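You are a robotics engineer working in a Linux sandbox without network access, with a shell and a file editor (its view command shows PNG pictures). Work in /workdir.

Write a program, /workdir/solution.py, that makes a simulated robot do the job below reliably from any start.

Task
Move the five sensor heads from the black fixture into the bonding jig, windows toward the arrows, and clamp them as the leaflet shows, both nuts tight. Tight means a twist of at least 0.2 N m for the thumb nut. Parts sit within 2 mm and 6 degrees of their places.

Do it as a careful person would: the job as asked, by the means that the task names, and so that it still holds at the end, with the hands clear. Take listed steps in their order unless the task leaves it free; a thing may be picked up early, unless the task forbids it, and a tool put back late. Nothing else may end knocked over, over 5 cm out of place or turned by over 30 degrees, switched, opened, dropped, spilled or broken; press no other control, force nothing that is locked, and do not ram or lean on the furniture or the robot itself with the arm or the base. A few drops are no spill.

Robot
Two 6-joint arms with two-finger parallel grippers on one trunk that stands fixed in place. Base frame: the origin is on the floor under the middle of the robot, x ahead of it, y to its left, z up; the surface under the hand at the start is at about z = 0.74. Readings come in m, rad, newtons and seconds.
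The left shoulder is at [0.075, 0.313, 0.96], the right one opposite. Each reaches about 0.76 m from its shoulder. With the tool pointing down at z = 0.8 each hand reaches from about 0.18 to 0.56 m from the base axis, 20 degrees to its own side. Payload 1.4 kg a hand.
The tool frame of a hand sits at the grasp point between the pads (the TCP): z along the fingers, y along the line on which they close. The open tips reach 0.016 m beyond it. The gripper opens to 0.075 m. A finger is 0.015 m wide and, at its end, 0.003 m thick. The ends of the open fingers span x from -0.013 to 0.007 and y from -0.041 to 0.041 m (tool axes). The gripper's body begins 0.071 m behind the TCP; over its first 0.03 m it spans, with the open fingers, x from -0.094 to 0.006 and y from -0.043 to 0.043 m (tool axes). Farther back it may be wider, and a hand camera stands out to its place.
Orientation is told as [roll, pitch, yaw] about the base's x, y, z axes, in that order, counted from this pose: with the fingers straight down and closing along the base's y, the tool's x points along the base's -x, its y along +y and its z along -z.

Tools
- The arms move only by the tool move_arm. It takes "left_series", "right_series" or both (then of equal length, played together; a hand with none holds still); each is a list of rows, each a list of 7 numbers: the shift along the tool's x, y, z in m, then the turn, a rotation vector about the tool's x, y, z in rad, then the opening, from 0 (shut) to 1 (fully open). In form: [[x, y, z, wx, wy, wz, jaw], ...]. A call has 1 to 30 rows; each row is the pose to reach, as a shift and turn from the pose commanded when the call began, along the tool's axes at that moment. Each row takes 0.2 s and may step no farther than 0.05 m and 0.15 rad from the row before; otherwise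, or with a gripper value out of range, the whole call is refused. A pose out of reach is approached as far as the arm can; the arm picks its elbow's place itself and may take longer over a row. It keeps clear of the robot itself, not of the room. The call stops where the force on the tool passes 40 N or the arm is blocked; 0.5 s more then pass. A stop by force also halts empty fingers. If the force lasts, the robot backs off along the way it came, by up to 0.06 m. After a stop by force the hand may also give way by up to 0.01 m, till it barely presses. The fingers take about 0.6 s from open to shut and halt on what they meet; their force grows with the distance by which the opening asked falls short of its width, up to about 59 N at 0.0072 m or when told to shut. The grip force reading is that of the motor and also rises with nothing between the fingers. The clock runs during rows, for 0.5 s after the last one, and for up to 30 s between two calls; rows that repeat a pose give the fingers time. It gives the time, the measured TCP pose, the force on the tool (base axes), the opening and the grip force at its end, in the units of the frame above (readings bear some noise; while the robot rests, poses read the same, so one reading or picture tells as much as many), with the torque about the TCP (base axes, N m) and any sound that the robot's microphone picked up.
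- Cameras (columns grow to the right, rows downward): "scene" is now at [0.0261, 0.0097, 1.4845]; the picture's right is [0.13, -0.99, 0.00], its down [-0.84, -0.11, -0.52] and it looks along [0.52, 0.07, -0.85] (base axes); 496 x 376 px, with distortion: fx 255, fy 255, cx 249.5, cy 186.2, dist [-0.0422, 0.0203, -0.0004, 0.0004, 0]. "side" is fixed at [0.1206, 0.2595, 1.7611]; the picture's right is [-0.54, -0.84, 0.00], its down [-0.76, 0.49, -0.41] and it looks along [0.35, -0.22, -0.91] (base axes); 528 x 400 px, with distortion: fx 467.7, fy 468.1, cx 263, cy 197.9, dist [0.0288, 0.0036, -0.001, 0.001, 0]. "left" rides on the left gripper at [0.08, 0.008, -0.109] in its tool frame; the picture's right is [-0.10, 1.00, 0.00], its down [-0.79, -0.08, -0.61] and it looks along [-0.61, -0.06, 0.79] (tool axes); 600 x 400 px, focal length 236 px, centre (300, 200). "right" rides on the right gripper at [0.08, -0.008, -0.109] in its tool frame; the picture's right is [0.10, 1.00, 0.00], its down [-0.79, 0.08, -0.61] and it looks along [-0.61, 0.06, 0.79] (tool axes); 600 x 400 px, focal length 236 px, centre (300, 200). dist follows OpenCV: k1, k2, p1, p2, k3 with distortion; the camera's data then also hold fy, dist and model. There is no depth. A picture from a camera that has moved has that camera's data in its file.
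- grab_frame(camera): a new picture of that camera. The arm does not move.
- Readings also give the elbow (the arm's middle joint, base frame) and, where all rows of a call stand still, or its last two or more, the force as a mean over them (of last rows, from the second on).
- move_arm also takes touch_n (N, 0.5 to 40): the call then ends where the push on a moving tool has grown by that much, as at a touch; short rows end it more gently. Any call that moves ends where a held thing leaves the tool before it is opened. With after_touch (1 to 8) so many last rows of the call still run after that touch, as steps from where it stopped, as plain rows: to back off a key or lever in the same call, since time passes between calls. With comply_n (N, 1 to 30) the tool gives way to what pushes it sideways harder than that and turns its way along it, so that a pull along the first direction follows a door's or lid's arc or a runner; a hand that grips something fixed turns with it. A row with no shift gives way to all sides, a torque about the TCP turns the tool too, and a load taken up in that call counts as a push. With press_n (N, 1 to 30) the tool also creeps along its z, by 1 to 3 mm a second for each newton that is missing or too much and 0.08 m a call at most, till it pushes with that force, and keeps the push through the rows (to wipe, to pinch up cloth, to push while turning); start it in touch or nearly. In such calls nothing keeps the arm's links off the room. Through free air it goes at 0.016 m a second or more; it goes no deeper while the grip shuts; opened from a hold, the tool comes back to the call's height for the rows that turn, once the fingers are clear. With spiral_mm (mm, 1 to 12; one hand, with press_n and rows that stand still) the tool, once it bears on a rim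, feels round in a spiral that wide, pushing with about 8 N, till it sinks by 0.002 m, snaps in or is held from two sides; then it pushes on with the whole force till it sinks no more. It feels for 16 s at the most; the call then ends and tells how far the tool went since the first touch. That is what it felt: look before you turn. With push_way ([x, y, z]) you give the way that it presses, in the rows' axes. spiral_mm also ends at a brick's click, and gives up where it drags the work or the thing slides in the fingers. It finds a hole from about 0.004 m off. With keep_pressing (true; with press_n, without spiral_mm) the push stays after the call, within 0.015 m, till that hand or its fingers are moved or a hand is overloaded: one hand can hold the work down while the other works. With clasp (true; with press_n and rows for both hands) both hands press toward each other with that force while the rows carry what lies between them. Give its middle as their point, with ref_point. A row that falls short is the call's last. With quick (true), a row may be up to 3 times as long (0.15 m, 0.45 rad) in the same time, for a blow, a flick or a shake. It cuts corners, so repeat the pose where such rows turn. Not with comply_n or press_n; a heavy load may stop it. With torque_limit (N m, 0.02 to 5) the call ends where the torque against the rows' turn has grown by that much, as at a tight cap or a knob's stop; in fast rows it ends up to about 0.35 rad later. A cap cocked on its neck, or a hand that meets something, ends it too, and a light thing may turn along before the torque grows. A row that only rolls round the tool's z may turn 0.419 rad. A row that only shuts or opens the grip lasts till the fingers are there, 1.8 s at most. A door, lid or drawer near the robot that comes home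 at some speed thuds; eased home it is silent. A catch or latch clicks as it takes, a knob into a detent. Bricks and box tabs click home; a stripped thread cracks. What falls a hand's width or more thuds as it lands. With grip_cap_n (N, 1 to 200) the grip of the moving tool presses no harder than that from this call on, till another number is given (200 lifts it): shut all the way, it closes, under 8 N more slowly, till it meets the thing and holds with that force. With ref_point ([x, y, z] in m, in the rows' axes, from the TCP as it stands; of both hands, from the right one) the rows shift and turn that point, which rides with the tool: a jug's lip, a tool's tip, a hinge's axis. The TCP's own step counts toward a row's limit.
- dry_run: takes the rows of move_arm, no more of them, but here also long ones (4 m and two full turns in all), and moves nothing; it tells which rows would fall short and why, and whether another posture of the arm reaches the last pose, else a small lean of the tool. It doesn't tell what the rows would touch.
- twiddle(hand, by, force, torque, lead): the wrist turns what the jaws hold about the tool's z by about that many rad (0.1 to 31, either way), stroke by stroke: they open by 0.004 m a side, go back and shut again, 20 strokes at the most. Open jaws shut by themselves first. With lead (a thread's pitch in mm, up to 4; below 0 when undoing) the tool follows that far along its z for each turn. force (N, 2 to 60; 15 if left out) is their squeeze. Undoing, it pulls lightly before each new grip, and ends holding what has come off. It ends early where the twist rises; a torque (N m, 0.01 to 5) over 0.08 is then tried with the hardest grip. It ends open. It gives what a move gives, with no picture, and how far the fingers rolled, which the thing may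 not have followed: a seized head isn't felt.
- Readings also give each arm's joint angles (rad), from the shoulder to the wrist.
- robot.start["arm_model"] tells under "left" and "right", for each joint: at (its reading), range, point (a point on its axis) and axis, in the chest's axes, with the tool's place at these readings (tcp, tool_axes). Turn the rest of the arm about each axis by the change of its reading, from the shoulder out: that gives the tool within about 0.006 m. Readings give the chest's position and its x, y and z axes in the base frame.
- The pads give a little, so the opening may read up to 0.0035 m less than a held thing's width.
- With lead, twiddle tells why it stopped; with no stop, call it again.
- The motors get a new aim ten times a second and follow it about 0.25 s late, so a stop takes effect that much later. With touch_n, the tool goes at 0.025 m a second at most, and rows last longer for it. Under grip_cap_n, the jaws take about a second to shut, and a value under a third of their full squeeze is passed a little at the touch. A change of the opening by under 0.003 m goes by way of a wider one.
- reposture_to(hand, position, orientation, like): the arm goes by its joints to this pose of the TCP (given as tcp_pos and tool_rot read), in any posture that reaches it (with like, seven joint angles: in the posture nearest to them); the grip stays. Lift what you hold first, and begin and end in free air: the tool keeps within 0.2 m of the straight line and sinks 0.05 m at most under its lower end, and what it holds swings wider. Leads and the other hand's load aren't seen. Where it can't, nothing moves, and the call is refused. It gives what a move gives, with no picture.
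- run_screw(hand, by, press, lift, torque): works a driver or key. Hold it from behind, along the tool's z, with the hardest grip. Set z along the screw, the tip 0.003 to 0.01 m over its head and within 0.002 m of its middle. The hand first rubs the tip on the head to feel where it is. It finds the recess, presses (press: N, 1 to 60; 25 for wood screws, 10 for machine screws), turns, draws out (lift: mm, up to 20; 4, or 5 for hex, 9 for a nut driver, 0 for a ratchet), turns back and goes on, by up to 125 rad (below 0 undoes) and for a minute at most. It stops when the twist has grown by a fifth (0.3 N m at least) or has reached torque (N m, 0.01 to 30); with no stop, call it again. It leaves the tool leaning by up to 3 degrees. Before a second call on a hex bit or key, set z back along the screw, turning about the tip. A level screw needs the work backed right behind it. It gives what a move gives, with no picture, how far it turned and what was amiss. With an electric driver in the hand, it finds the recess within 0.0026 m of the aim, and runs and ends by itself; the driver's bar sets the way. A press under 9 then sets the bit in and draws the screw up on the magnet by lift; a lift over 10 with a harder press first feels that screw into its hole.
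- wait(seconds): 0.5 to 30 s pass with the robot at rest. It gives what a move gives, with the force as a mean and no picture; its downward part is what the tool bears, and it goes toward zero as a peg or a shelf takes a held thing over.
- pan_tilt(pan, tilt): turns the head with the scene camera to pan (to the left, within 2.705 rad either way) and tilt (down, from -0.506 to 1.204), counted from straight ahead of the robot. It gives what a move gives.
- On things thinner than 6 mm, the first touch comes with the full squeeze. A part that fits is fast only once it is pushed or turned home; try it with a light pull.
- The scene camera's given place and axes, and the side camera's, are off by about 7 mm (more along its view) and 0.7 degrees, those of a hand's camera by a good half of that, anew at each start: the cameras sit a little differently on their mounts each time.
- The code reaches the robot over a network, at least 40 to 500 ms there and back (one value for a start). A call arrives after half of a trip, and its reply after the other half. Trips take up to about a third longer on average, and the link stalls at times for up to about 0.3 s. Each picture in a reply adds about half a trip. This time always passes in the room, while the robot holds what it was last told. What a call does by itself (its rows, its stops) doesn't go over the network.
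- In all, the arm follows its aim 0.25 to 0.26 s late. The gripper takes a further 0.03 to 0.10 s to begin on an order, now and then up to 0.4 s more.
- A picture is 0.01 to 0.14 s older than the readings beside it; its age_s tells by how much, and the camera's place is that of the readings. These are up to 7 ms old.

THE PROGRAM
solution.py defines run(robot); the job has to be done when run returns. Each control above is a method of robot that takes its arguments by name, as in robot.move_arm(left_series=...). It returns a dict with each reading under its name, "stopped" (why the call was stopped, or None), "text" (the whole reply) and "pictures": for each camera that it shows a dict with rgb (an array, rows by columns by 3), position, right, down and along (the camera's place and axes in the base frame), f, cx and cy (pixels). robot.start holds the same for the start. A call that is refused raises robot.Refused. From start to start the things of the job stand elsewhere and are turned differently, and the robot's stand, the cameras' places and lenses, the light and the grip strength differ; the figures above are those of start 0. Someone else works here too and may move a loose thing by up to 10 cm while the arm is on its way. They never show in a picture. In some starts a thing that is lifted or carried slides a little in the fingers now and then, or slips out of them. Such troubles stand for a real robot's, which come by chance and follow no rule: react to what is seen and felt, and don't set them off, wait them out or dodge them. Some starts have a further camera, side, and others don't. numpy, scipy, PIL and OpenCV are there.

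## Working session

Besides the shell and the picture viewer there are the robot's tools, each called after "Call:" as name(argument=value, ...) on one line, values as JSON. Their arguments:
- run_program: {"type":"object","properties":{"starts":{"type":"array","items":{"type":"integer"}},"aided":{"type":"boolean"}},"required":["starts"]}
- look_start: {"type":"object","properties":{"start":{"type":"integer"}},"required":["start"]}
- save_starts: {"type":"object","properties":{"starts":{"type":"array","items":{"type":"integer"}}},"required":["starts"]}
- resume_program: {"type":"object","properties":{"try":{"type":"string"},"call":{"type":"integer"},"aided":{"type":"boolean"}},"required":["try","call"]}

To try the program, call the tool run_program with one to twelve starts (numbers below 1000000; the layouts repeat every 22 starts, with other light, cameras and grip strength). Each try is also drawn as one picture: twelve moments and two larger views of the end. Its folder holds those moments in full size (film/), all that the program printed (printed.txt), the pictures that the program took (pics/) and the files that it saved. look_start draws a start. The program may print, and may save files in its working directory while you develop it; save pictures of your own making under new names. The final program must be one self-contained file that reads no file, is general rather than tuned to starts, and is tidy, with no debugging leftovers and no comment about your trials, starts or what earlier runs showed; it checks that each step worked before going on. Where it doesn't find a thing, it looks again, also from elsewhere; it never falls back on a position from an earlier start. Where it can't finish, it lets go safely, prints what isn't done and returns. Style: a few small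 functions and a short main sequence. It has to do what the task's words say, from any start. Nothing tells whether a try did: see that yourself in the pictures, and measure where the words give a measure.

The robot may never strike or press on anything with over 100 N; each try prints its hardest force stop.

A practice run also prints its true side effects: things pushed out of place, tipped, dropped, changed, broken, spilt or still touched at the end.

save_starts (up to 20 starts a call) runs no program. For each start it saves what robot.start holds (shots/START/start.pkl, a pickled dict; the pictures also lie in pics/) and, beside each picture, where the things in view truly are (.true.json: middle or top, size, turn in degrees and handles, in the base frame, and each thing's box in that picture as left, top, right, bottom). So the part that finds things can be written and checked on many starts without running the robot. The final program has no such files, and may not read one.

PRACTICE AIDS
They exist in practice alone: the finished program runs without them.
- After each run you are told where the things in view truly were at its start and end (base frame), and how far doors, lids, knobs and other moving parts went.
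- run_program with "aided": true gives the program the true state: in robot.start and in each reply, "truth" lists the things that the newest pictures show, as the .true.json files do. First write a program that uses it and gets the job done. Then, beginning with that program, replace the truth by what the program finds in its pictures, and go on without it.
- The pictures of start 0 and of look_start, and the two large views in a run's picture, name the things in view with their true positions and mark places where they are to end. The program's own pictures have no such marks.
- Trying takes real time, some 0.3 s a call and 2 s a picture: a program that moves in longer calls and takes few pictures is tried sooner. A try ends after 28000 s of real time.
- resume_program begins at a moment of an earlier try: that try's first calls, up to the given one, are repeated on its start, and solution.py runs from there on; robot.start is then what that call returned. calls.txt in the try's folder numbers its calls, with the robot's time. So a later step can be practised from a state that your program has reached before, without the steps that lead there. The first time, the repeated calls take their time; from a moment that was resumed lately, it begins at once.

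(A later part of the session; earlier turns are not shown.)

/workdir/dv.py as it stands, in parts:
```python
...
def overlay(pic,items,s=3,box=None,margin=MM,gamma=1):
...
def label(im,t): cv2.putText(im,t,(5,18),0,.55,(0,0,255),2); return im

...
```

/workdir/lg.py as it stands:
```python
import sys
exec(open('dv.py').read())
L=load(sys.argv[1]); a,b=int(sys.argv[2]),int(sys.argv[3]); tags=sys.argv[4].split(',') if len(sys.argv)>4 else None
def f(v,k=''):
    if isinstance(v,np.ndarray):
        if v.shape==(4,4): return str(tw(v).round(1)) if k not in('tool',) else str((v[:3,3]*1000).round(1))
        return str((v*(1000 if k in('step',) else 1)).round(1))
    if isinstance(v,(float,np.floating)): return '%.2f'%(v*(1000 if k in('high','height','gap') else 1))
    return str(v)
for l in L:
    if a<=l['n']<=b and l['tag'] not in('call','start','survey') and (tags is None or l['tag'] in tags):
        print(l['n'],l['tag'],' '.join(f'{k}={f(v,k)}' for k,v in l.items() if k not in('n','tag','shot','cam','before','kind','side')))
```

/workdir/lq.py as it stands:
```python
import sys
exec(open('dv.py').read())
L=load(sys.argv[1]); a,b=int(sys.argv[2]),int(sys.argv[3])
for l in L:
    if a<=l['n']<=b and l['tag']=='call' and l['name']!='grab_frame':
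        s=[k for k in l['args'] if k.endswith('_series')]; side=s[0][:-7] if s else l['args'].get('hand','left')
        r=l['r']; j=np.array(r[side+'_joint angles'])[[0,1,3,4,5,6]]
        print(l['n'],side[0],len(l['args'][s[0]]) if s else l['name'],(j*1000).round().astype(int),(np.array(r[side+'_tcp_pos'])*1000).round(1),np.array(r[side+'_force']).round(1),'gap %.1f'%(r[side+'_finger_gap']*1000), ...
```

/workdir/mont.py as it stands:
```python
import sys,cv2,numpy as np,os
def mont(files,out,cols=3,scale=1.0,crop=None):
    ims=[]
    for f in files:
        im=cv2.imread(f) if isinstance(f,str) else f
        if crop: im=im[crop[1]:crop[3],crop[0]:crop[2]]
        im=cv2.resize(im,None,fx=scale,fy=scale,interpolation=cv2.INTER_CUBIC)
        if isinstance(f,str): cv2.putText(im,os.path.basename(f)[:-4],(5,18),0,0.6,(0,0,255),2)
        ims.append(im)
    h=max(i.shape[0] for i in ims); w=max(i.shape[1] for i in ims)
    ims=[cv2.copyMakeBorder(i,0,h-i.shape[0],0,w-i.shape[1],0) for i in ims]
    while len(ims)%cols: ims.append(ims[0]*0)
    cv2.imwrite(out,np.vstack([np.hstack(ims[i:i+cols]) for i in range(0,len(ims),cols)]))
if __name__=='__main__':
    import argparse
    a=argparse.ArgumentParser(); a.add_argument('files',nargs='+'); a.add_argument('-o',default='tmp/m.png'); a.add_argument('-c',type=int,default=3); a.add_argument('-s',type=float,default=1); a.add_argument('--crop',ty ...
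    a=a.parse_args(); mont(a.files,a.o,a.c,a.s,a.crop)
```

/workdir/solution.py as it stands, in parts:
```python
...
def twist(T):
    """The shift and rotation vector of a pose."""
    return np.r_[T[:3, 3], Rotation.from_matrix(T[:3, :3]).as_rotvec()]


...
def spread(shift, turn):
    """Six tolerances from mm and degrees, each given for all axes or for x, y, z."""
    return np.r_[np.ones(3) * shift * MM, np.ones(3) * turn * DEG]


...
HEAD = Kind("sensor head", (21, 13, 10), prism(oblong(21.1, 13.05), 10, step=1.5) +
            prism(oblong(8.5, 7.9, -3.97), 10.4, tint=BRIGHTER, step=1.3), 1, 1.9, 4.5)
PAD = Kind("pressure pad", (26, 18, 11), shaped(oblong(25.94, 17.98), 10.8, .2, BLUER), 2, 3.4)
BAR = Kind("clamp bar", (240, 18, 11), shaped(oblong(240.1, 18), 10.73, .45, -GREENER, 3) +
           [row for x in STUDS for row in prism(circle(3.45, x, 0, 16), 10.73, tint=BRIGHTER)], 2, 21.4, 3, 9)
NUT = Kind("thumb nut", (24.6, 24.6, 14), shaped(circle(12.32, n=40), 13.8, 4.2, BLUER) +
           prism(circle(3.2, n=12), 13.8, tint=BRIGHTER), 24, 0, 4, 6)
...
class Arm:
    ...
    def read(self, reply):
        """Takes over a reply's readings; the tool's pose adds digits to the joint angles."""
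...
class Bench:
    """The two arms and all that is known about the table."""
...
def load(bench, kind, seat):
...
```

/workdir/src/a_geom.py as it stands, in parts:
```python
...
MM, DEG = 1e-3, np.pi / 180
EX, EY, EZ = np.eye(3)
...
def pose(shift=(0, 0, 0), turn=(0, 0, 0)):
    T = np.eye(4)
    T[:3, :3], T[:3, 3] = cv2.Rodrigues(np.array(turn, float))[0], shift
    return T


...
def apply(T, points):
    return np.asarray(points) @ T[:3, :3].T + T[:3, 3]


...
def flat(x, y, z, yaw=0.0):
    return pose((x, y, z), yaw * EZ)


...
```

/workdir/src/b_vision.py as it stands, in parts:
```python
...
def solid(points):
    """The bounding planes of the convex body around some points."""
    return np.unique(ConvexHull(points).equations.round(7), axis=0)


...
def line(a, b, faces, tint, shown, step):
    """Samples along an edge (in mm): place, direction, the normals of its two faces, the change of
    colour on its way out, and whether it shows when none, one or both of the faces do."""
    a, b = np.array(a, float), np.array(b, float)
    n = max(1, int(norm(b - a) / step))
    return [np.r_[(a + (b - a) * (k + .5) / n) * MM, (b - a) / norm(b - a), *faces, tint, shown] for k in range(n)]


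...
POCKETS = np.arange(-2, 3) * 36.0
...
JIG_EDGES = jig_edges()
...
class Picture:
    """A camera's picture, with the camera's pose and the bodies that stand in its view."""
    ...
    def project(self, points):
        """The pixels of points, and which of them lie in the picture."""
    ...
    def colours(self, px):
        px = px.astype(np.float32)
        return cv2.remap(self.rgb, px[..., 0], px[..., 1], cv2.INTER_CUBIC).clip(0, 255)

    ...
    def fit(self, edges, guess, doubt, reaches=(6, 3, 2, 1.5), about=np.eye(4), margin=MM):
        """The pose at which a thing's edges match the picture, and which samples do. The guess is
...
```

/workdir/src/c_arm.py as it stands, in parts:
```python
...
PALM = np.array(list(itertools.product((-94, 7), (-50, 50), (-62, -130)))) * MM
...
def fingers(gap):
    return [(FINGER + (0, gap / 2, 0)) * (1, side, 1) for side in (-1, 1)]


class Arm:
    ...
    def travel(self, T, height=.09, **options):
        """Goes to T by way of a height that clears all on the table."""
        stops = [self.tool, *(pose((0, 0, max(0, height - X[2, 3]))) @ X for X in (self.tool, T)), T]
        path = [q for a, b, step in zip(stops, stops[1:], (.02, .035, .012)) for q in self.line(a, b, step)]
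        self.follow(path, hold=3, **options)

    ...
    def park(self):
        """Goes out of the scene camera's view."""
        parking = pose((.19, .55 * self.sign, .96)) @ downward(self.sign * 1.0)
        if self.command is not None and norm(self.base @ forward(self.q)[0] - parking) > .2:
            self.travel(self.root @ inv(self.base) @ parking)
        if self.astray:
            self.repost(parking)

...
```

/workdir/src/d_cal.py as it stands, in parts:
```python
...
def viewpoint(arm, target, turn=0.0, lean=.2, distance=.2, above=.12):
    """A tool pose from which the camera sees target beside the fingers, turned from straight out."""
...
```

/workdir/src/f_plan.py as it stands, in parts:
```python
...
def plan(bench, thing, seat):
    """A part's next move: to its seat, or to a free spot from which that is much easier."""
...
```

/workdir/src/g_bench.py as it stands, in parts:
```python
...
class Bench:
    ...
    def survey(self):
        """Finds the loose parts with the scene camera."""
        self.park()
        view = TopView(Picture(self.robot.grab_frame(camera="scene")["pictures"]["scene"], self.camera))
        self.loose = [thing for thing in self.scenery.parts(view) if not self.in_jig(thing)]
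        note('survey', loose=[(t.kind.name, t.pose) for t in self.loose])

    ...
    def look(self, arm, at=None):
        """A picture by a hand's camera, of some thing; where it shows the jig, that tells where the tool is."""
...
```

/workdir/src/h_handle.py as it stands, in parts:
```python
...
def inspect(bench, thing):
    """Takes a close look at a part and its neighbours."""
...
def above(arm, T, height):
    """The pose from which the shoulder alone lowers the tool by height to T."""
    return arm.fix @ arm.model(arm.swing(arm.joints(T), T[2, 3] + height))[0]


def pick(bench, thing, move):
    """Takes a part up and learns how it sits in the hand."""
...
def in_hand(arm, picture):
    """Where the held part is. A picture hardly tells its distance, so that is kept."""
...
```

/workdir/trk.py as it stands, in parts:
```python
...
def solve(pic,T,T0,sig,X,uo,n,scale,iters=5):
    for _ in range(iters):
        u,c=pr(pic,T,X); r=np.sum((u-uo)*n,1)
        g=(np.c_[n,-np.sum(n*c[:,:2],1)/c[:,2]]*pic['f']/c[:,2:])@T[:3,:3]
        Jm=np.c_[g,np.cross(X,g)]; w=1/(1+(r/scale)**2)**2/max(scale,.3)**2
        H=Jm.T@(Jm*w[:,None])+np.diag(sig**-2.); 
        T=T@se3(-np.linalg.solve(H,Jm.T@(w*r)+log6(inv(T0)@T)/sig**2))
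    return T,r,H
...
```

View /workdir/runs/017_start7/film.png

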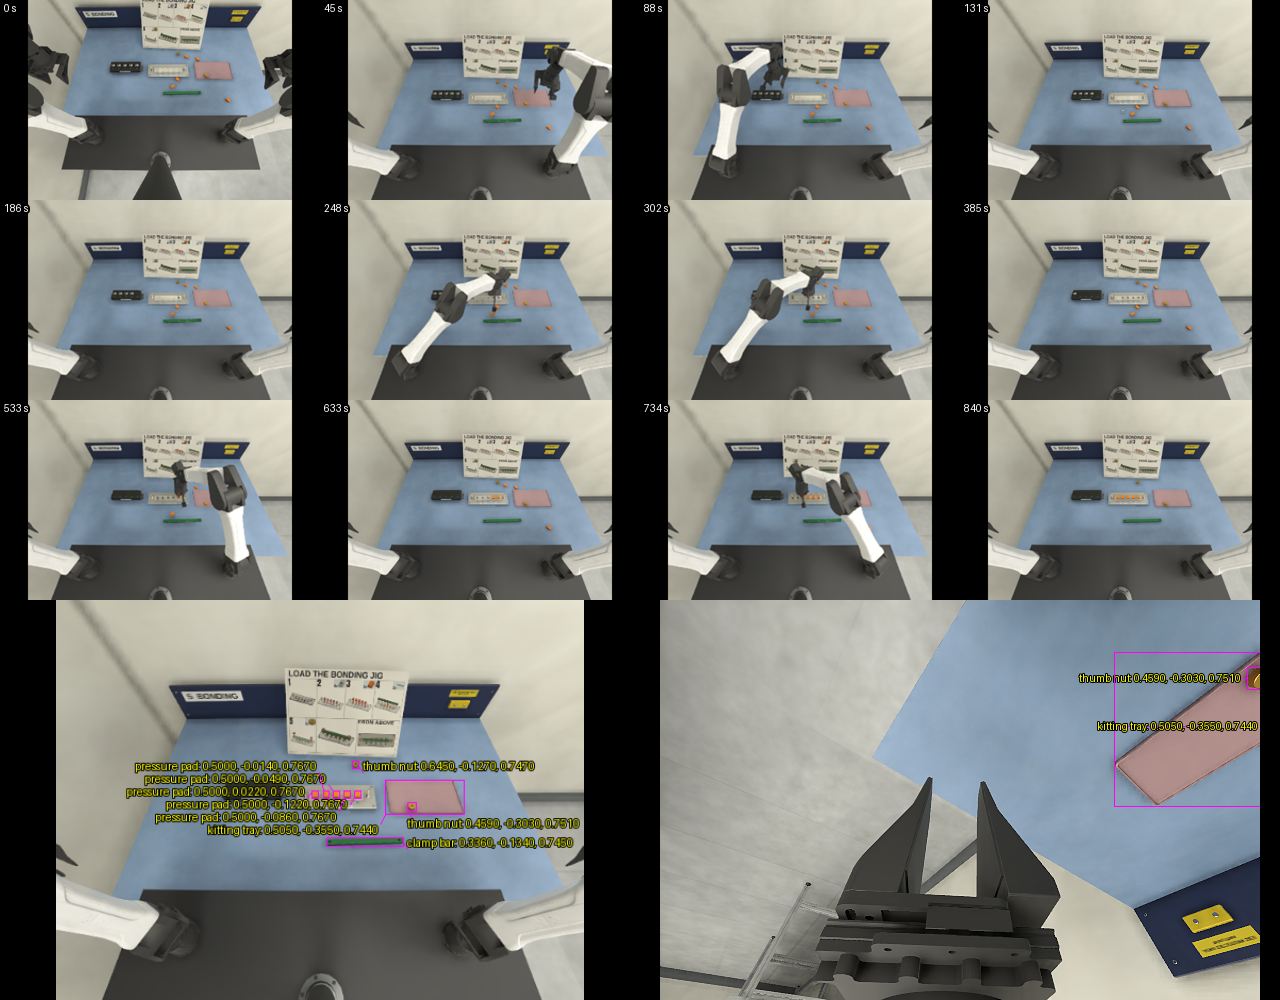

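```bash
cd /workdir && cat > harness.py <<'EOF'
# ======== development harness
import pickle, time as _time, traceback
np.set_printoptions(precision=2, suppress=True, linewidth=200)
LOG=[]
RESUME=globals().get('RESUME')
def note(tag,**k): LOG.append(dict(tag=tag,n=Spy.n,**k))
def tw(T): return twist(T)/spread(1,1)
class _P(pickle.Pickler):
    def persistent_id(s,o):
        if isinstance(o,Kind): return 'kind:'+o.name
        if isinstance(o,Spy): return 'robot:'
        if isinstance(o,type) and globals().get(o.__name__) is o and o.__name__ not in ('Rotation','ConvexHull'): return 'class:'+o.__name__
def mark(*state):
    with open(f'state_{Spy.n}.pkl','wb') as f: _P(f).dump(state)
def restore(robot):
    class U(pickle.Unpickler):
        def persistent_load(s,p):
            a,b=p.split(':')
            return robot if a=='robot' else globals()[b] if a=='class' else {k.name:k for k in (HEAD,PAD,BAR,NUT)}[b]
    Spy.n=RESUME[1]
    return U(open(f'/workdir/runs/{RESUME[0]}/state_{RESUME[1]}.pkl','rb')).load()
class Spy:
    n=0
    def __init__(s,r): s.r=r; s.start=r.start; s.Refused=r.Refused; s.last=r.start; s.truth=r.start.get('truth'); LOG.append(dict(tag='start',n=0,r=r.start))
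    def __getattr__(s,name):
        def f(**k):
            r=getattr(s.r,name)(**k); Spy.n+=1
            if 'time' in r: s.last=r
            if r.get('truth'): s.truth=r['truth']
            keep={a:b for a,b in r.items()}
            if r.get('pictures'): keep['pictures']={c:{**p,'rgb':cv2.imencode('.png',p['rgb'])[1]} for c,p in r['pictures'].items()}
            LOG.append(dict(tag='call',n=Spy.n,name=name,args=k,r=keep))
            return r
        return f
_run=run
def run(robot):
    try: _run(Spy(robot))
    except Exception: print(traceback.format_exc()[-900:])
    finally: pickle.dump(LOG,open('log.pkl','wb'))
EOF
cat > mk.py <<'EOF'
import sys,glob
body=''.join(open(f).read().rstrip('\n')+'\n\n\n' for f in sorted(glob.glob('/workdir/src/*.py'))).rstrip('\n')+'\n'
for f in sys.argv[1:]:
    if ':' in f: a,b=f.split(':'); body+=f'\nRESUME=({a!r},{b})\n'
    else: body+='\n\n'+open(f).read()
open('/workdir/solution.py','w').write(body); compile(body,'s','exec'); print(len(body.splitlines()),'lines')
EOF
cat > tmp/replay.py <<'EOF'
import pickle,os,sys,gc
os.chdir('/workdir/runs/017_start7')
L=pickle.load(open('log.pkl','rb'))
src=open('solution.py').read().split('# ======== development')[0]
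exec(src); exec(open('/workdir/harness.py').read())
calls=iter([l for l in L if l['tag']=='call'])
class R:
    start=L[0]['r']; Refused=Exception
    def __getattr__(s,name):
        def f(**k):
            l=next(calls); assert l['name']==name,(l['n'],name)
            r=l['r']
            for p in (r.get('pictures') or {}).values(): p['rgb']=cv2.imdecode(p['rgb'],1)
            return r
        return f
keep=[]
_init=Bench.__init__
def init(s,r): keep.append(s); _init(s,r)
Bench.__init__=init
_run(Spy(R())); mark(keep[0]); print(Spy.n,[tw(t.pose) for t in keep[0].placed])
EOF
time python3 tmp/replay.py; ls runs/017_start7
```

```text
504 [array([ -0.57, -72.05,   4.02,  -0.51,   1.58,   0.03]), array([ -0.15, -35.44,   4.02,  -1.36,   1.06,   0.  ]), array([-0.31,  0.08,  3.68, -0.04,  0.99, -0.02]), array([ 0.36, 35.97,  3.33, -0.79,  1.71,  0.12]), array([ 0.92, 71.47,  4.67, -0.65,  0.05,  0.1 ]), array([  0.11, -72.53,   9.39,  -0.74,   0.03,  -0.38]), array([ -1.43, -36.61,  10.34,  -1.61,  -0.64,   0.16]), array([-1.39, -0.67, 10.13, -1.05, -0.47, -0.06]), array([-1.29, 35.48, 10.35, -0.83,  0.13, -0.04]), array([-1.24, 71.55, 10.23, -1.53, -2.13,  0.03])]
calls.txt
film
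film.png
log.pkl
pics
printed.txt
solution.py
state_504.pkl
real	0m40.780s
user	0m38.905s
sys	0m2.109s
```

```bash
cd /workdir && cat > probes_b1.py <<'EOF'
def run(robot):
    bench, = restore(robot)
    for arm in bench.arms:
        for turn, lean, y in ((-.8, .3, -.04), (0, .1, 0), (.8, .5, .04)):
            arm.travel(viewpoint(arm, np.array([0, y, .015]), turn, lean, .15, .2), jaw=.075)
            bench.look(arm)
        arm.park()
    seat = flat(0, 0, 21.6 * MM, np.pi / 2)
    bench.survey()
    thing = [t for t in bench.loose if t.kind is BAR][0]
    inspect(bench, thing)
    move = plan(bench, thing, seat)
    note('plan', what='bar', at=thing.pose, arm=move.arm.side, grip='y%.0f l%.0f r%.0f a%.0f' % (move.grip.yaw / DEG, move.grip.lean / DEG, move.grip.roll / DEG, move.grip.along * 1000), to=move.target, cost=move.cost)
    pick(bench, thing, move)
    mark(bench, move)
    arm = move.arm
    entry = pose(BAR.entry * EZ) @ move.target
    arm.travel(above(arm, entry @ inv(arm.hold), .010))
    in_hand(arm, bench.look(arm))
    mark(bench, move)
    print(Spy.n)
EOF
python3 mk.py 017_start7:504 probes_b1.py harness.py; head -3 runs/017_start7/calls.txt
```

```text
1141 lines
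1 1.3 s reposture_to
2 2.5 s reposture_to
3 4.0 s pan_tilt
```

Call:
resume_program(try="017_start7", call=504, aided=true)

```text
start 7: the program ran to its end; ended at 918 s after 31 calls; force stops 0; side effects: bond bar is still touched; bond bar does not stay where it was left; picture: runs/018_start7/film.png
truly, at the start (base frame, m): sensor head middle [0.52, 0.313, 0.779], turned -90.0 degrees; pressure pad middle [0.434, -0.109, 0.745], turned 44.0 degrees; sensor head middle [0.52, 0.274, 0.779], turned -90.0 degrees; pressure pad middle [0.617, -0.183, 0.745], turned -133.0 degrees; sensor head middle [0.52, 0.235, 0.779], turned -90.0 degrees; pressure pad middle [0.382, -0.075, 0.745], turned 116.0 degrees; sensor head middle [0.52, 0.196, 0.779], turned -90.0 degrees; pressure pad middle [0.289, -0.415, 0.745], turned 41.0 degrees; sensor head middle [0.52, 0.157, 0.779], turned -90.0 degrees; pressure pad middle [0.599, -0.258, 0.745], turned 25.0 degrees; clamp bar middle [0.336, -0.134, 0.745], turned -89.0 degrees; thumb nut middle [0.645, -0.127, 0.747], turned -20.0 degrees; thumb nut middle [0.459, -0.303, 0.751], turned -61.0 degrees; kitting tray middle [0.505, -0.355, 0.744], turned -90.0 degrees
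truly, at the end (base frame, m): sensor head middle [0.5, 0.022, 0.761], turned 0.0 degrees; pressure pad middle [0.5, -0.122, 0.767], turned 0.0 degrees; sensor head middle [0.5, -0.014, 0.761], turned 0.0 degrees; pressure pad middle [0.5, -0.049, 0.767], turned -180.0 degrees; sensor head middle [0.5, -0.05, 0.761], turned 1.0 degrees; pressure pad middle [0.5, -0.086, 0.767], turned 0.0 degrees; sensor head middle [0.5, -0.086, 0.761], turned 0.0 degrees; pressure pad middle [0.5, 0.022, 0.767], turned 0.0 degrees; sensor head middle [0.5, -0.122, 0.761], turned 0.0 degrees; pressure pad middle [0.5, -0.014, 0.767], turned 0.0 degrees; clamp bar middle [0.502, -0.046, 0.811], turned -89.0 degrees; thumb nut middle [0.645, -0.127, 0.747], turned -20.0 degrees; thumb nut middle [0.459, -0.303, 0.751], turned -61.0 degrees; leaflet middle [0.791, -0.083, 0.873], turned -93.0 degrees; kitting tray middle [0.505, -0.355, 0.744], turned -90.0 degrees
535
```

```bash
cd /workdir && python3 lg.py 018_start7 500 600 | cut -c1-170; cat > tmp/v.py <<'EOF'
import sys
exec(open('dv.py').read())
L=load(sys.argv[1]); ns=[int(x) for x in sys.argv[2].split(',')]; K={k.name:k for k in(HEAD,PAD,NUT,BAR)}; ims=[]
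box=eval(sys.argv[3]) if len(sys.argv)>3 else None; sc=int(sys.argv[4]) if len(sys.argv)>4 else 2
for n in ns:
    ls=[l for l in L if l['n']==n and l['tag'] in('inhand','locate')]; lk=[l for l in L if l['n']==n and l['tag']=='look'][-1]
    p=Picture(lk['shot'],lk['cam'],[solid(apply(lk['tool'],p)) for p in(*fingers(lk['gap']),PALM)])
    im=overlay(p,[(JIG_EDGES,np.eye(4))]+[(K[l['kind']].edges,l['T']) for l in ls[-1:] if l['T'] is not None],sc,None,gamma=.8)
    if box: im=im[box[1]*sc:box[3]*sc,box[0]*sc:box[2]*sc].copy()
    ims.append(label(im,str(n)))
mont(ims,'tmp/a.png',max(1,1500//ims[0].shape[1]))
EOF
python3 tmp/v.py 018_start7 535 '(100,20,500,400)' 3
```

```text
507 look tool=[-14.4 -20.   98.2] gap=74.90 fixed=True share=0.88 count=175
509 look tool=[-16.1   6.8  90.5] gap=74.90 fixed=True share=0.86 count=225
511 look tool=[ 5.1 31.2 72.1] gap=74.90 fixed=True share=0.85 count=257
516 look tool=[ 17.3 -39.5  63.5] gap=74.90 fixed=True share=0.88 count=245
518 look tool=[14.1  5.7 71.7] gap=74.90 fixed=True share=0.89 count=250
520 look tool=[ 2.5 51.5 65.4] gap=74.90 fixed=True share=0.93 count=183
526 look tool=[-153.6  -75.5   68.1] gap=74.90 fixed=True share=0.78 count=121
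526 locate T=[-163.9  -83.7  -12.    -0.    -0.    91.4] share=0.99
526 plan what=bar at=[-163.9  -83.7  -12.    -0.    -0.    91.4] arm=right grip=y0 l20 r0 a0 to=[ 0.   0.  21.6  0.   0.  90. ] cost=0.30
528 look tool=[-156.1  -80.5   22.7] gap=35.80 fixed=True share=0.64 count=119
528 locate T=[-164.3  -83.9  -12.    -0.    -0.    91.3] share=0.93
528 line off=0.60 step=[ 0.  -0.   0.   3.1  1.1 -5.3] height=14.31
530 look tool=[-165.7  -85.9    6.1] gap=36.00 fixed=True share=0.71 count=124
530 locate T=[-164.5  -83.7  -12.    -0.    -0.    91.3] share=0.93
530 depth high=-2.28 miss=[-1.3 -1.3 -2.  -0.2 -1.  -0.3]
531 shut gap=17.30 force=41.30
532 look tool=[-165.3  -85.7    5.8] gap=17.30 fixed=True share=0.64 count=118
532 locate T=[-165.3  -84.   -12.    -0.    -0.    91.3] share=0.93
532 held miss=[-1.1 -0.  -2.4 -0.3 -1.  -0.3] fixed=True
535 look tool=[ 2.3  2.7 70.5] gap=17.30 fixed=True share=0.94 count=151
535 inhand T=[ 2.6  4.2 52.3  0.  -1.2 90.7] share=0.93 moved=[-0.3  0.  -0.5 -0.  -0.3  0.3]
```

View /workdir/tmp/a.png

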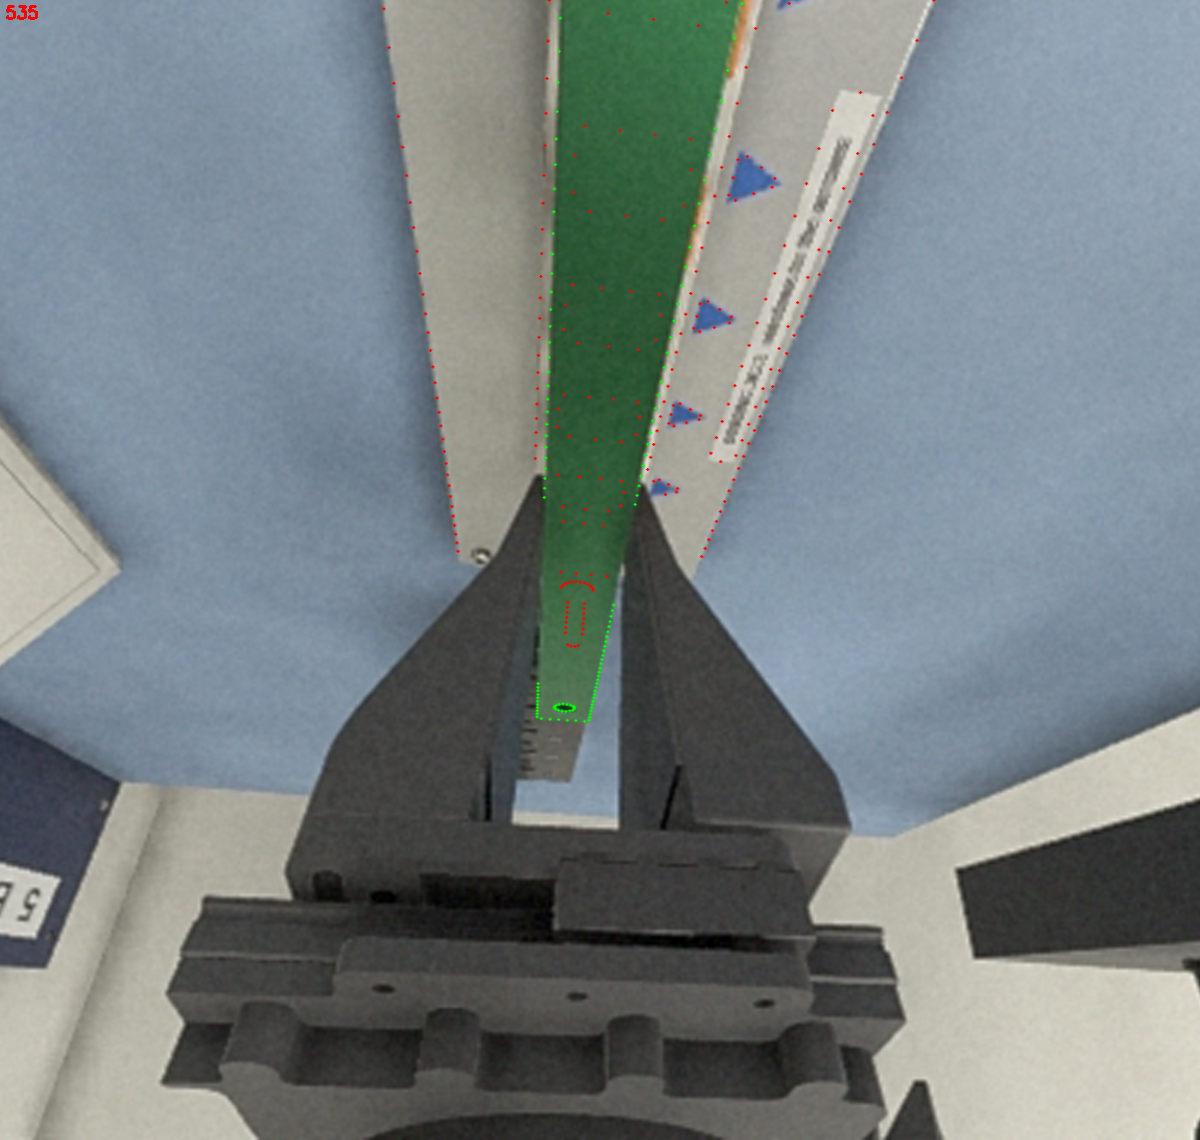

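```bash
cd /workdir && cat > tmp/tri.py <<'EOF'
exec(open('dv.py').read())
L=load('018_start7'); looks=[l for l in L if l['tag']=='look' and l['n']<=520]
def tri(kind,T0,looks,others,edges=None):
    edges=kind.edges if edges is None else edges
    rays=[]
    for l in looks:
        p=Picture(l['shot'],l['cam'],[solid(apply(l['tool'],p)) for p in(*fingers(l['gap']),PALM)]+[solid(o) for o in others])
        T,m=p.fit(edges,T0,spread(np.array([3,3,.02]),np.array([.05,.05,3])),(3,2,1.5,1.5))
        if m.mean()>.6 and len(m)>30:
            c=apply(T,kind.size*EZ*.8); e=l['cam'][:3,3]; rays.append((e,(c-e)/norm(c-e)))
    A=sum(np.eye(3)-np.outer(d,d) for e,d in rays); b=sum((np.eye(3)-np.outer(d,d))@e for e,d in rays)
    x=np.linalg.solve(A,b); res=[norm(np.cross(x-e,d))*1000 for e,d in rays]
    return (x-kind.size*EZ*.8)*1000,np.array(res)
if __name__=='__main__':
  for y in POCKETS:
    oth=[apply(flat(0,v*MM,.01),PAD.corners) for v in POCKETS if v!=y]
    print(y,*tri(PAD,flat(0,y*MM,.010),looks,oth))
  ims=[]
  for l in looks[1::3]+looks[3:4]:
    p=Picture(l['shot'],l['cam'],[])
    ims.append(overlay(p,[(JIG_EDGES,np.eye(4)),(PAD.edges,flat(0,0,.0098))],5,(100,80),gamma=.8))
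  mont(ims,'tmp/a.png',3)
EOF
python3 tmp/tri.py
```

```text
-72.0 [ -0.57 -71.76   9.96] [0.12 0.03 0.07 0.01 0.12]
-36.0 [ -0.47 -36.48   9.74] [0.03 0.01 0.09 0.04 0.04]
0.0 [-0.37  0.39  9.79] [0.05 0.1  0.15 0.04 0.07 0.04]
36.0 [ 0.03 35.57  9.72] [0.02 0.06 0.05 0.05 0.06 0.03]
72.0 [-0.07 71.67  9.61] [0.03 0.06 0.08 0.05 0.05]
```

View /workdir/tmp/a.png

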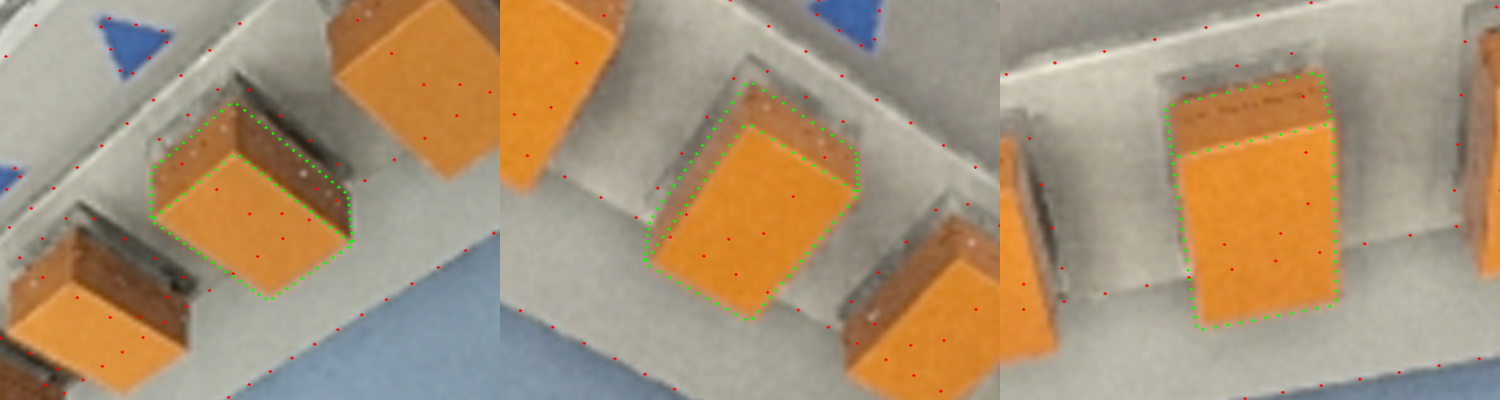

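```bash
cd /workdir && cat runs/017_start5/printed.txt runs/017_start15/printed.txt; python3 lg.py 017_start5 0 600 plan,gauge,contact,held | cut -c1-150 | head -24;  python3 lg.py 017_start15 205 245 plan,gauge,contact,held,depth,inhand,shut | cut -c1-150
```

```text
TROUBLE 188 the sensor head does not go into its seat
TROUBLE 222 the sensor head is not to be seen between the fingers
Traceback (most recent call last):
  File "solution.py", line 1099, in run
    try: _run(Spy(robot))
         ~~~~^^^^^^^^^^^^
  File "solution.py", line 1072, in run
    load(bench, HEAD, flat(0, y * MM, 4 * MM))
    ~~~~^^^^^^^^^^^^^^^^^^^^^^^^^^^^^^^^^^^^^^
  File "solution.py", line 1046, in load
    thing = min(things, key=lambda thing: norm(thing.pose[:2, 3] - seat[:2, 3] - (-.1, 0)))
ValueError: min() iterable argument is empty

TROUBLE 241 the sensor head is not to be seen between the fingers
Traceback (most recent call last):
  File "solution.py", line 1099, in run
    try: _run(Spy(robot))
         ~~~~^^^^^^^^^^^^
  File "solution.py", line 1072, in run
    load(bench, HEAD, flat(0, y * MM, 4 * MM))
    ~~~~^^^^^^^^^^^^^^^^^^^^^^^^^^^^^^^^^^^^^^
  File "solution.py", line 1046, in load
    thing = min(things, key=lambda thing: norm(thing.pose[:2, 3] - seat[:2, 3] - (-.1, 0)))
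ValueError: min() iterable argument is empty

38 plan what=sensor head at=[ 19.6 207.2  22.2   0.   -0.  -89.1] arm=left grip=y0 l20 r0 a0 to=[  0. -72.   4.   0.   0.   0.] cost=0.34 t=0.05
44 held miss=[ 0.1 -0.2  0.8  0.7 -0.9  1.5] fixed=False
50 gauge high=-0.10 miss=[-0.9 -0.3 -0.  -0.3  0.2 -0.9]
59 contact high=-0.38 miss=[-0.7  0.1 -0.2 -1.3  0.2 -0.2]
66 plan what=sensor head at=[ 19.7 246.9  22.2   0.   -0.  -89.8] arm=left grip=y0 l20 r0 a0 to=[  0. -36.   4.   0.   0.   0.] cost=0.37 t=0.05
80 held miss=[-0.2 -0.1  1.  -0.8 -0.9 -3.4] fixed=False
89 gauge high=-0.32 miss=[-2.  -0.  -0.2 -0.2  0.4  0. ]
95 contact high=-0.15 miss=[-0.4  0.3 -0.  -1.1 -0.  -0.1]
102 plan what=sensor head at=[ 19.5 285.6  22.2   0.   -0.  -90.2] arm=left grip=y0 l20 r0 a0 to=[0. 0. 4. 0. 0. 0.] cost=0.40 t=0.04
112 held miss=[-0.6 -0.2  1.6 -0.5 -0.8 -2.2] fixed=False
121 gauge high=-0.80 miss=[-0.  -0.5 -0.8  0.  -0.1  0. ]
131 contact high=-0.33 miss=[-0.6 -0.1 -0.2 -0.9 -0.  -0. ]
138 plan what=sensor head at=[ 23.8 323.9  22.2   0.   -0.  -89.2] arm=left grip=y0 l20 r0 a0 to=[ 0. 36.  4.  0.  0.  0.] cost=0.42 t=0.06
161 held miss=[-1.  -0.3  0.1 -0.4 -1.1  0.9] fixed=False
167 gauge high=-0.21 miss=[ 0.4  0.  -0.1 -0.4  0.3 -0.7]
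176 contact high=1.68 miss=[-0.1  0.1  1.9 -1.6  0.5 -0. ]
180 contact high=1.71 miss=[ 0.   0.1  2.  -1.6  0.5 -0.1]
184 contact high=1.70 miss=[ 0.   0.   2.  -1.6  0.4 -0. ]
188 contact high=1.69 miss=[ 0.1 -0.   2.  -1.6  0.5 -0. ]
195 plan what=sensor head at=[ 23.8 363.4  22.2   0.   -0.  -89. ] arm=left grip=y0 l15 r0 a0 to=[ 0. 36.  4.  0.  0.  0.] cost=0.55 t=0.06
208 held miss=[-0.5 -0.4 -0.5 -0.7 -1.  -0.5] fixed=False
217 gauge high=7.96 miss=[ 3.5 -2.9  8.2 -0.8 -1.1  0.1]
206 inhand T=[ 4.1 33.9 19.2 -2.4 -1.1  0. ] share=0.92 moved=[-0.1 -0.  -0.  -0.   0.2  0.1]
209 inhand T=[ 2.  34.9 17.  -2.2 -0.6 -0. ] share=0.79 moved=[-0.1 -0.  -0.  -0.   0.3  0. ]
212 inhand T=[ 4.3 33.9 17.  -2.4 -1.1  0. ] share=0.79 moved=[-0.1 -0.  -0.  -0.1  0.3  0.1]
214 inhand T=[-0.4 36.   3.9 -1.8  0.3 -0. ] share=0.81 moved=[-0.1  0.  -0.  -0.   0.3  0.1]
214 contact high=-0.38 miss=[-0.4  0.  -0.1 -1.8  0.3 -0. ]
221 plan what=sensor head at=[ 20.5 365.2  22.2   0.   -0.  -90.6] arm=left grip=y0 l10 r0 a0 to=[ 0. 72.  4.  0.  0.  0.] cost=1.51 t=0.08
235 depth high=0.28 miss=[ 0.4  0.1  0.2 -0.5  1.5 -0.5]
236 shut gap=11.90 force=35.70
237 held miss=[ 1.7 -1.3  8.7  1.5  1.1  3.9] fixed=False
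241 inhand T=[ 1.7 75.2 11.2 -0.7 -0.6 -0.7] share=0.48 moved=[ 0.1  0.3  0.1  0.   0.3 -0.1]
```

```bash
cd /workdir && python3 lp.py 017_start5 176,188 '(70,56)' 7 && cp tmp/a.png tmp/b.png && python3 lp.py 017_start15 235,237,241 '(70,56)' 7 && python3 -c "
import cv2,numpy as np
a,b=cv2.imread('tmp/a.png'),cv2.imread('tmp/b.png'); w=max(a.shape[1],b.shape[1])
cv2.imwrite('tmp/a.png',np.vstack([np.pad(x,((0,0),(0,w-x.shape[1]),(0,0))) for x in (b,a)]))"
```

```text
(no output)
```

View /workdir/tmp/a.png

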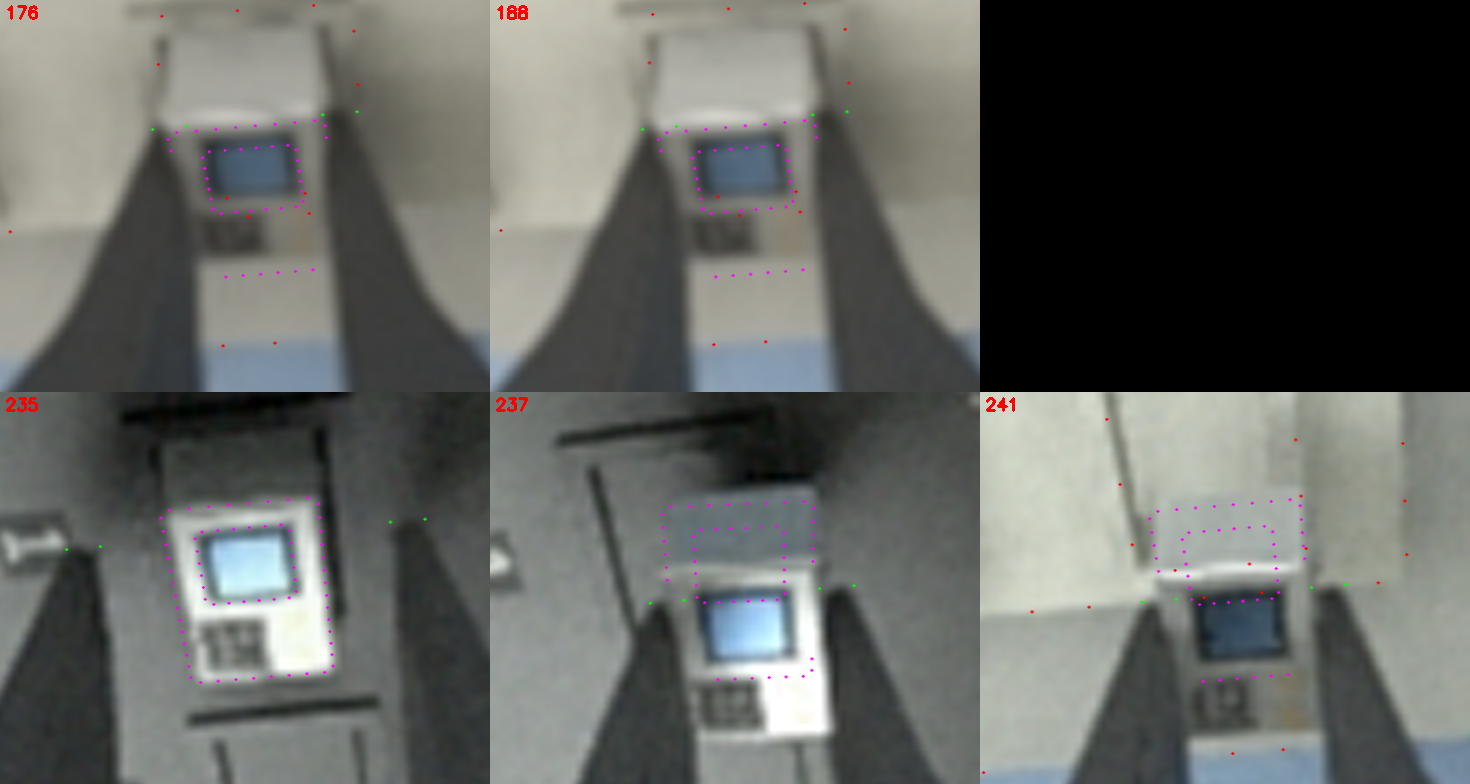

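```bash
cd /workdir && cat > tmp/hd.py <<'EOF'
exec(open('dv.py').read())
data=[]
for run in ['016_start0','016_start5','016_start7','017_start0','017_start5','017_start7','017_start15']:
    L=load(run); look=None
    for l in L:
        if l['tag']=='look': look=l
        if l['tag'] in('locate','inhand') and l['kind']=='sensor head' and l['T'] is not None and look is not None:
            data.append(dict(run=run,n=l['n'],tag=l['tag'],shot=l['shot'],cam=l['cam'],T=l['T'],before=l['before'],tool=look['tool'],gap=look['gap'],share=l['share']))
pickle.dump(data,open('tmp/heads.pkl','wb')); print(len(data))
x,y=np.meshgrid(np.arange(-13,13,.1),np.arange(-9,9,.1),indexing='ij'); ims=[]
for run in sorted({d['run'] for d in data})[-4:]:
  for z in (10,):
    acc=[]
    for d in data:
        if d['run']==run and d['tag']=='locate' and d['share']>.85 and d['gap']>.02 and norm(d['cam'][:3,3]-d['T'][:3,3])<.16:
            p=Picture(d['shot'],d['cam']); acc.append(p.colours(p.project(apply(d['T'],np.dstack([x,y,0*x+z])*MM))[0]))
    im=np.mean(acc,0)[...,::-1].astype(np.uint8); im=cv2.resize(im,None,fx=2,fy=2)
    for k in range(-12,13,2): cv2.line(im,(0,(k+13)*20),(8 if k else 25,(k+13)*20),(0,0,255)); 
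    for k in range(-8,9,2): cv2.line(im,((k+9)*20,0),((k+9)*20,8 if k else 25),(0,0,255))
    ims.append(label(im,run+' %d'%len(acc)))
mont(ims,'tmp/a.png',4)
EOF
python3 tmp/hd.py
```

```text
300
numpy/_core/fromnumeric.py:3860: RuntimeWarning: Mean of empty slice.
  return _methods._mean(a, axis=axis, dtype=dtype,
numpy/_core/_methods.py:144: RuntimeWarning: invalid value encountered in scalar divide
  ret = ret.dtype.type(ret / rcount)
Traceback (most recent call last):
  File "/workdir/tmp/hd.py", line 17, in <module>
    im=np.mean(acc,0)[...,::-1].astype(np.uint8); im=cv2.resize(im,None,fx=2,fy=2)
       ~~~~~~~~~~~~~~^^^^^^^^^^
IndexError: invalid index to scalar variable.
```

View /workdir/tmp/a.png

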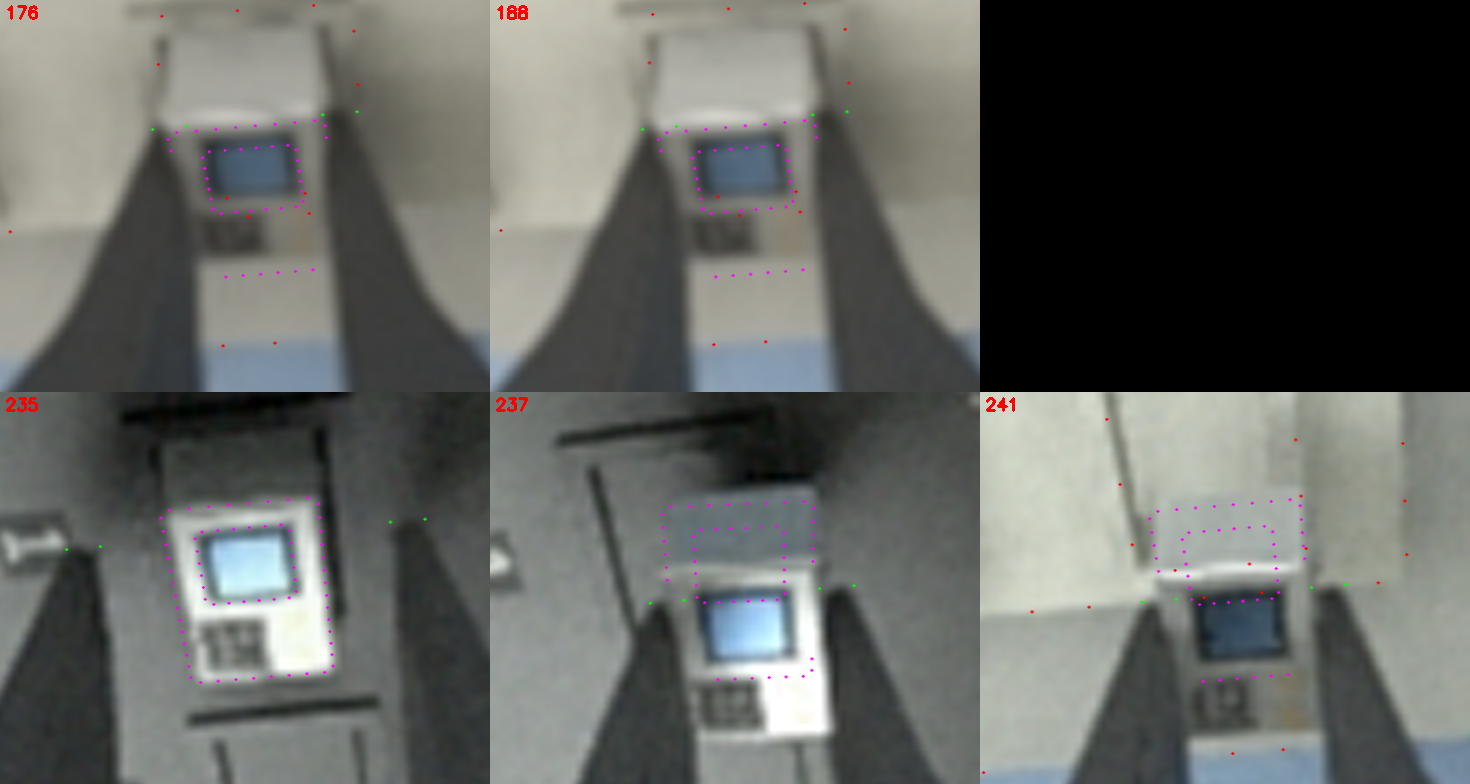

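```bash
cd /workdir && sed -i "s/d\['share'\]>.85 and d\['gap'\]>.02 and norm(d\['cam'\]\[:3,3\]-d\['T'\]\[:3,3\])<.16/d['share']>.7 and d['gap']>.018 and norm(d['cam'][:3,3]-d['T'][:3,3])<.175/" tmp/hd.py && python3 tmp/hd.py
```

```text
300
```

View /workdir/tmp/a.png

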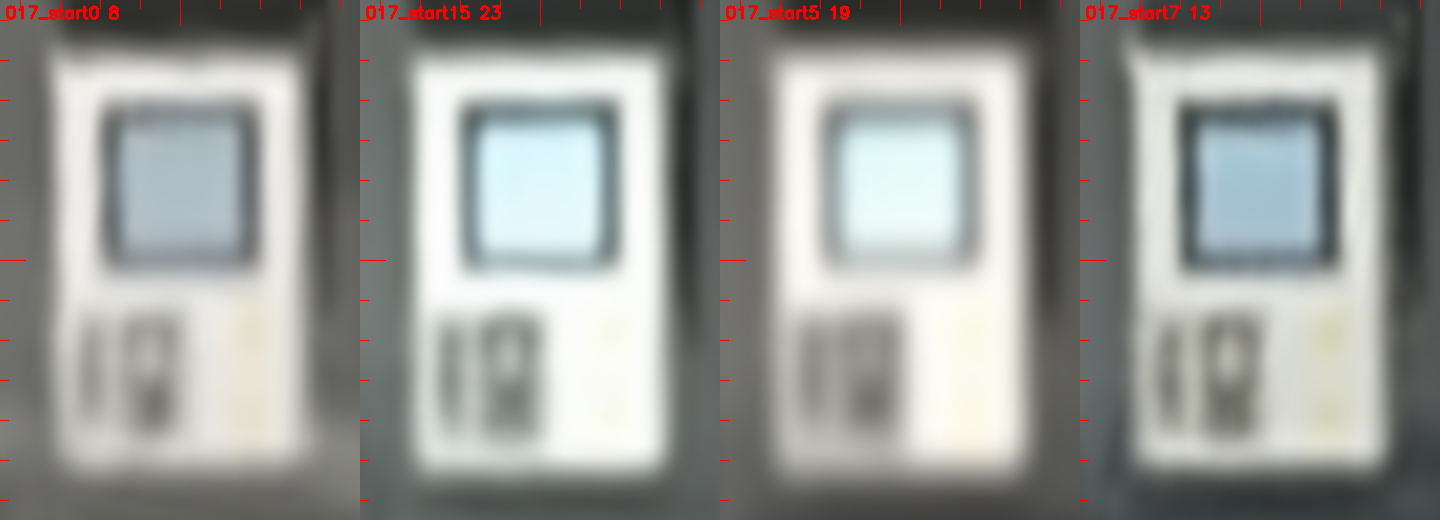

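```bash
cd /workdir && python3 lq.py 017_start15 221 240; python3 lg.py 017_start15 221 238 line,depth,locate | cut -c1-150
```

```text
222 l 12 [ -208  1103   618  1276  1391 -1145] [570.9 418.  857. ] [-10.3  -2.3  -1.3] gap 25.5 
223 l 11 [ -209  1127   754  1210  1395 -1731] [575.4 423.9 810.9] [-0.3  0.1  2.2] gap 25.5 
225 l 2 [ -215  1122   752  1215  1375 -1726] [574.9 422.4 813.7] [-8.  -2.9 -1. ] gap 25.5 
226 l 2 [ -213  1122   749  1216  1372 -1726] [575.6 421.8 814.1] [-4.3 -1.5 -1. ] gap 25.5 
228 l 2 [ -213  1122   747  1236  1370 -1768] [573.5 420.1 814.4] [-3.1 -1.  -1.4] gap 25.5 
229 l 2 [ -213  1124   745  1222  1370 -1766] [577.  420.8 814.4] [-0.7 -0.5 -0.3] gap 25.5 
231 l 2 [ -213  1126   745  1225  1370 -1773] [576.1 420.4 813.7] [3.3 0.8 0. ] gap 25.5 
232 l 2 [ -213  1121   740  1234  1370 -1773] [575.9 420.6 817.3] [-9.3 -1.8 -1.7] gap 25.5 
234 l 8 [ -215  1164   735  1239  1372 -1775] [569.3 420.1 796.4] [0.6 1.  1.7] gap 25.5 
236 l 5 [ -213  1161   707  1250  1370 -1775] [574.9 421.  805.5] [-8.3 -2.4 -0.8] gap 11.9 
238 l 7 [ -213  1138   707  1253  1370 -1775] [577.1 420.9 817.1] [ 9.5  2.8 -0.4] gap 11.9 
239 l 14 [ 143 1115  672 1136 1477 -419] [577.  227.6 837.9] [ 1.7  0.4 -2.1] gap 11.9 
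240 l 14 [ 332 1100  867  932 1607  368] [550.9 120.9 797.5] [-4.8  1.7  0.2] gap 11.9 
221 locate T=[ 20.9 366.   22.2   0.   -0.  -90.6] share=0.96
224 locate T=[ 20.6 366.   22.2   0.   -0.  -89.2] share=0.87
224 line off=3.71 step=[ 0.  -0.   0.   4.5 23.  -7.2] height=14.32
227 locate T=[ 19.4 365.9  22.2   0.   -0.  -91.8] share=0.94
227 line off=1.81 step=[ 0.  -0.   0.  13.2  1.2 44.1] height=17.18
230 locate T=[ 19.9 364.9  22.2   0.   -0.  -91.9] share=0.89
230 line off=2.34 step=[ 0.  -0.   0.   9.7  0.6  4.3] height=17.41
233 locate T=[ 19.2 366.1  22.2   0.   -0.  -92. ] share=0.82
233 line off=1.30 step=[ 0.   0.   0.   2.8 -5.8 -0.7] height=20.40
235 locate T=[ 20.  367.1  22.2  -0.   -0.  -91.3] share=0.75
235 depth high=0.28 miss=[ 0.4  0.1  0.2 -0.5  1.5 -0.5]
237 locate T=[ 24.4 366.6  22.2  -0.   -0.  -96.2] share=0.53
```

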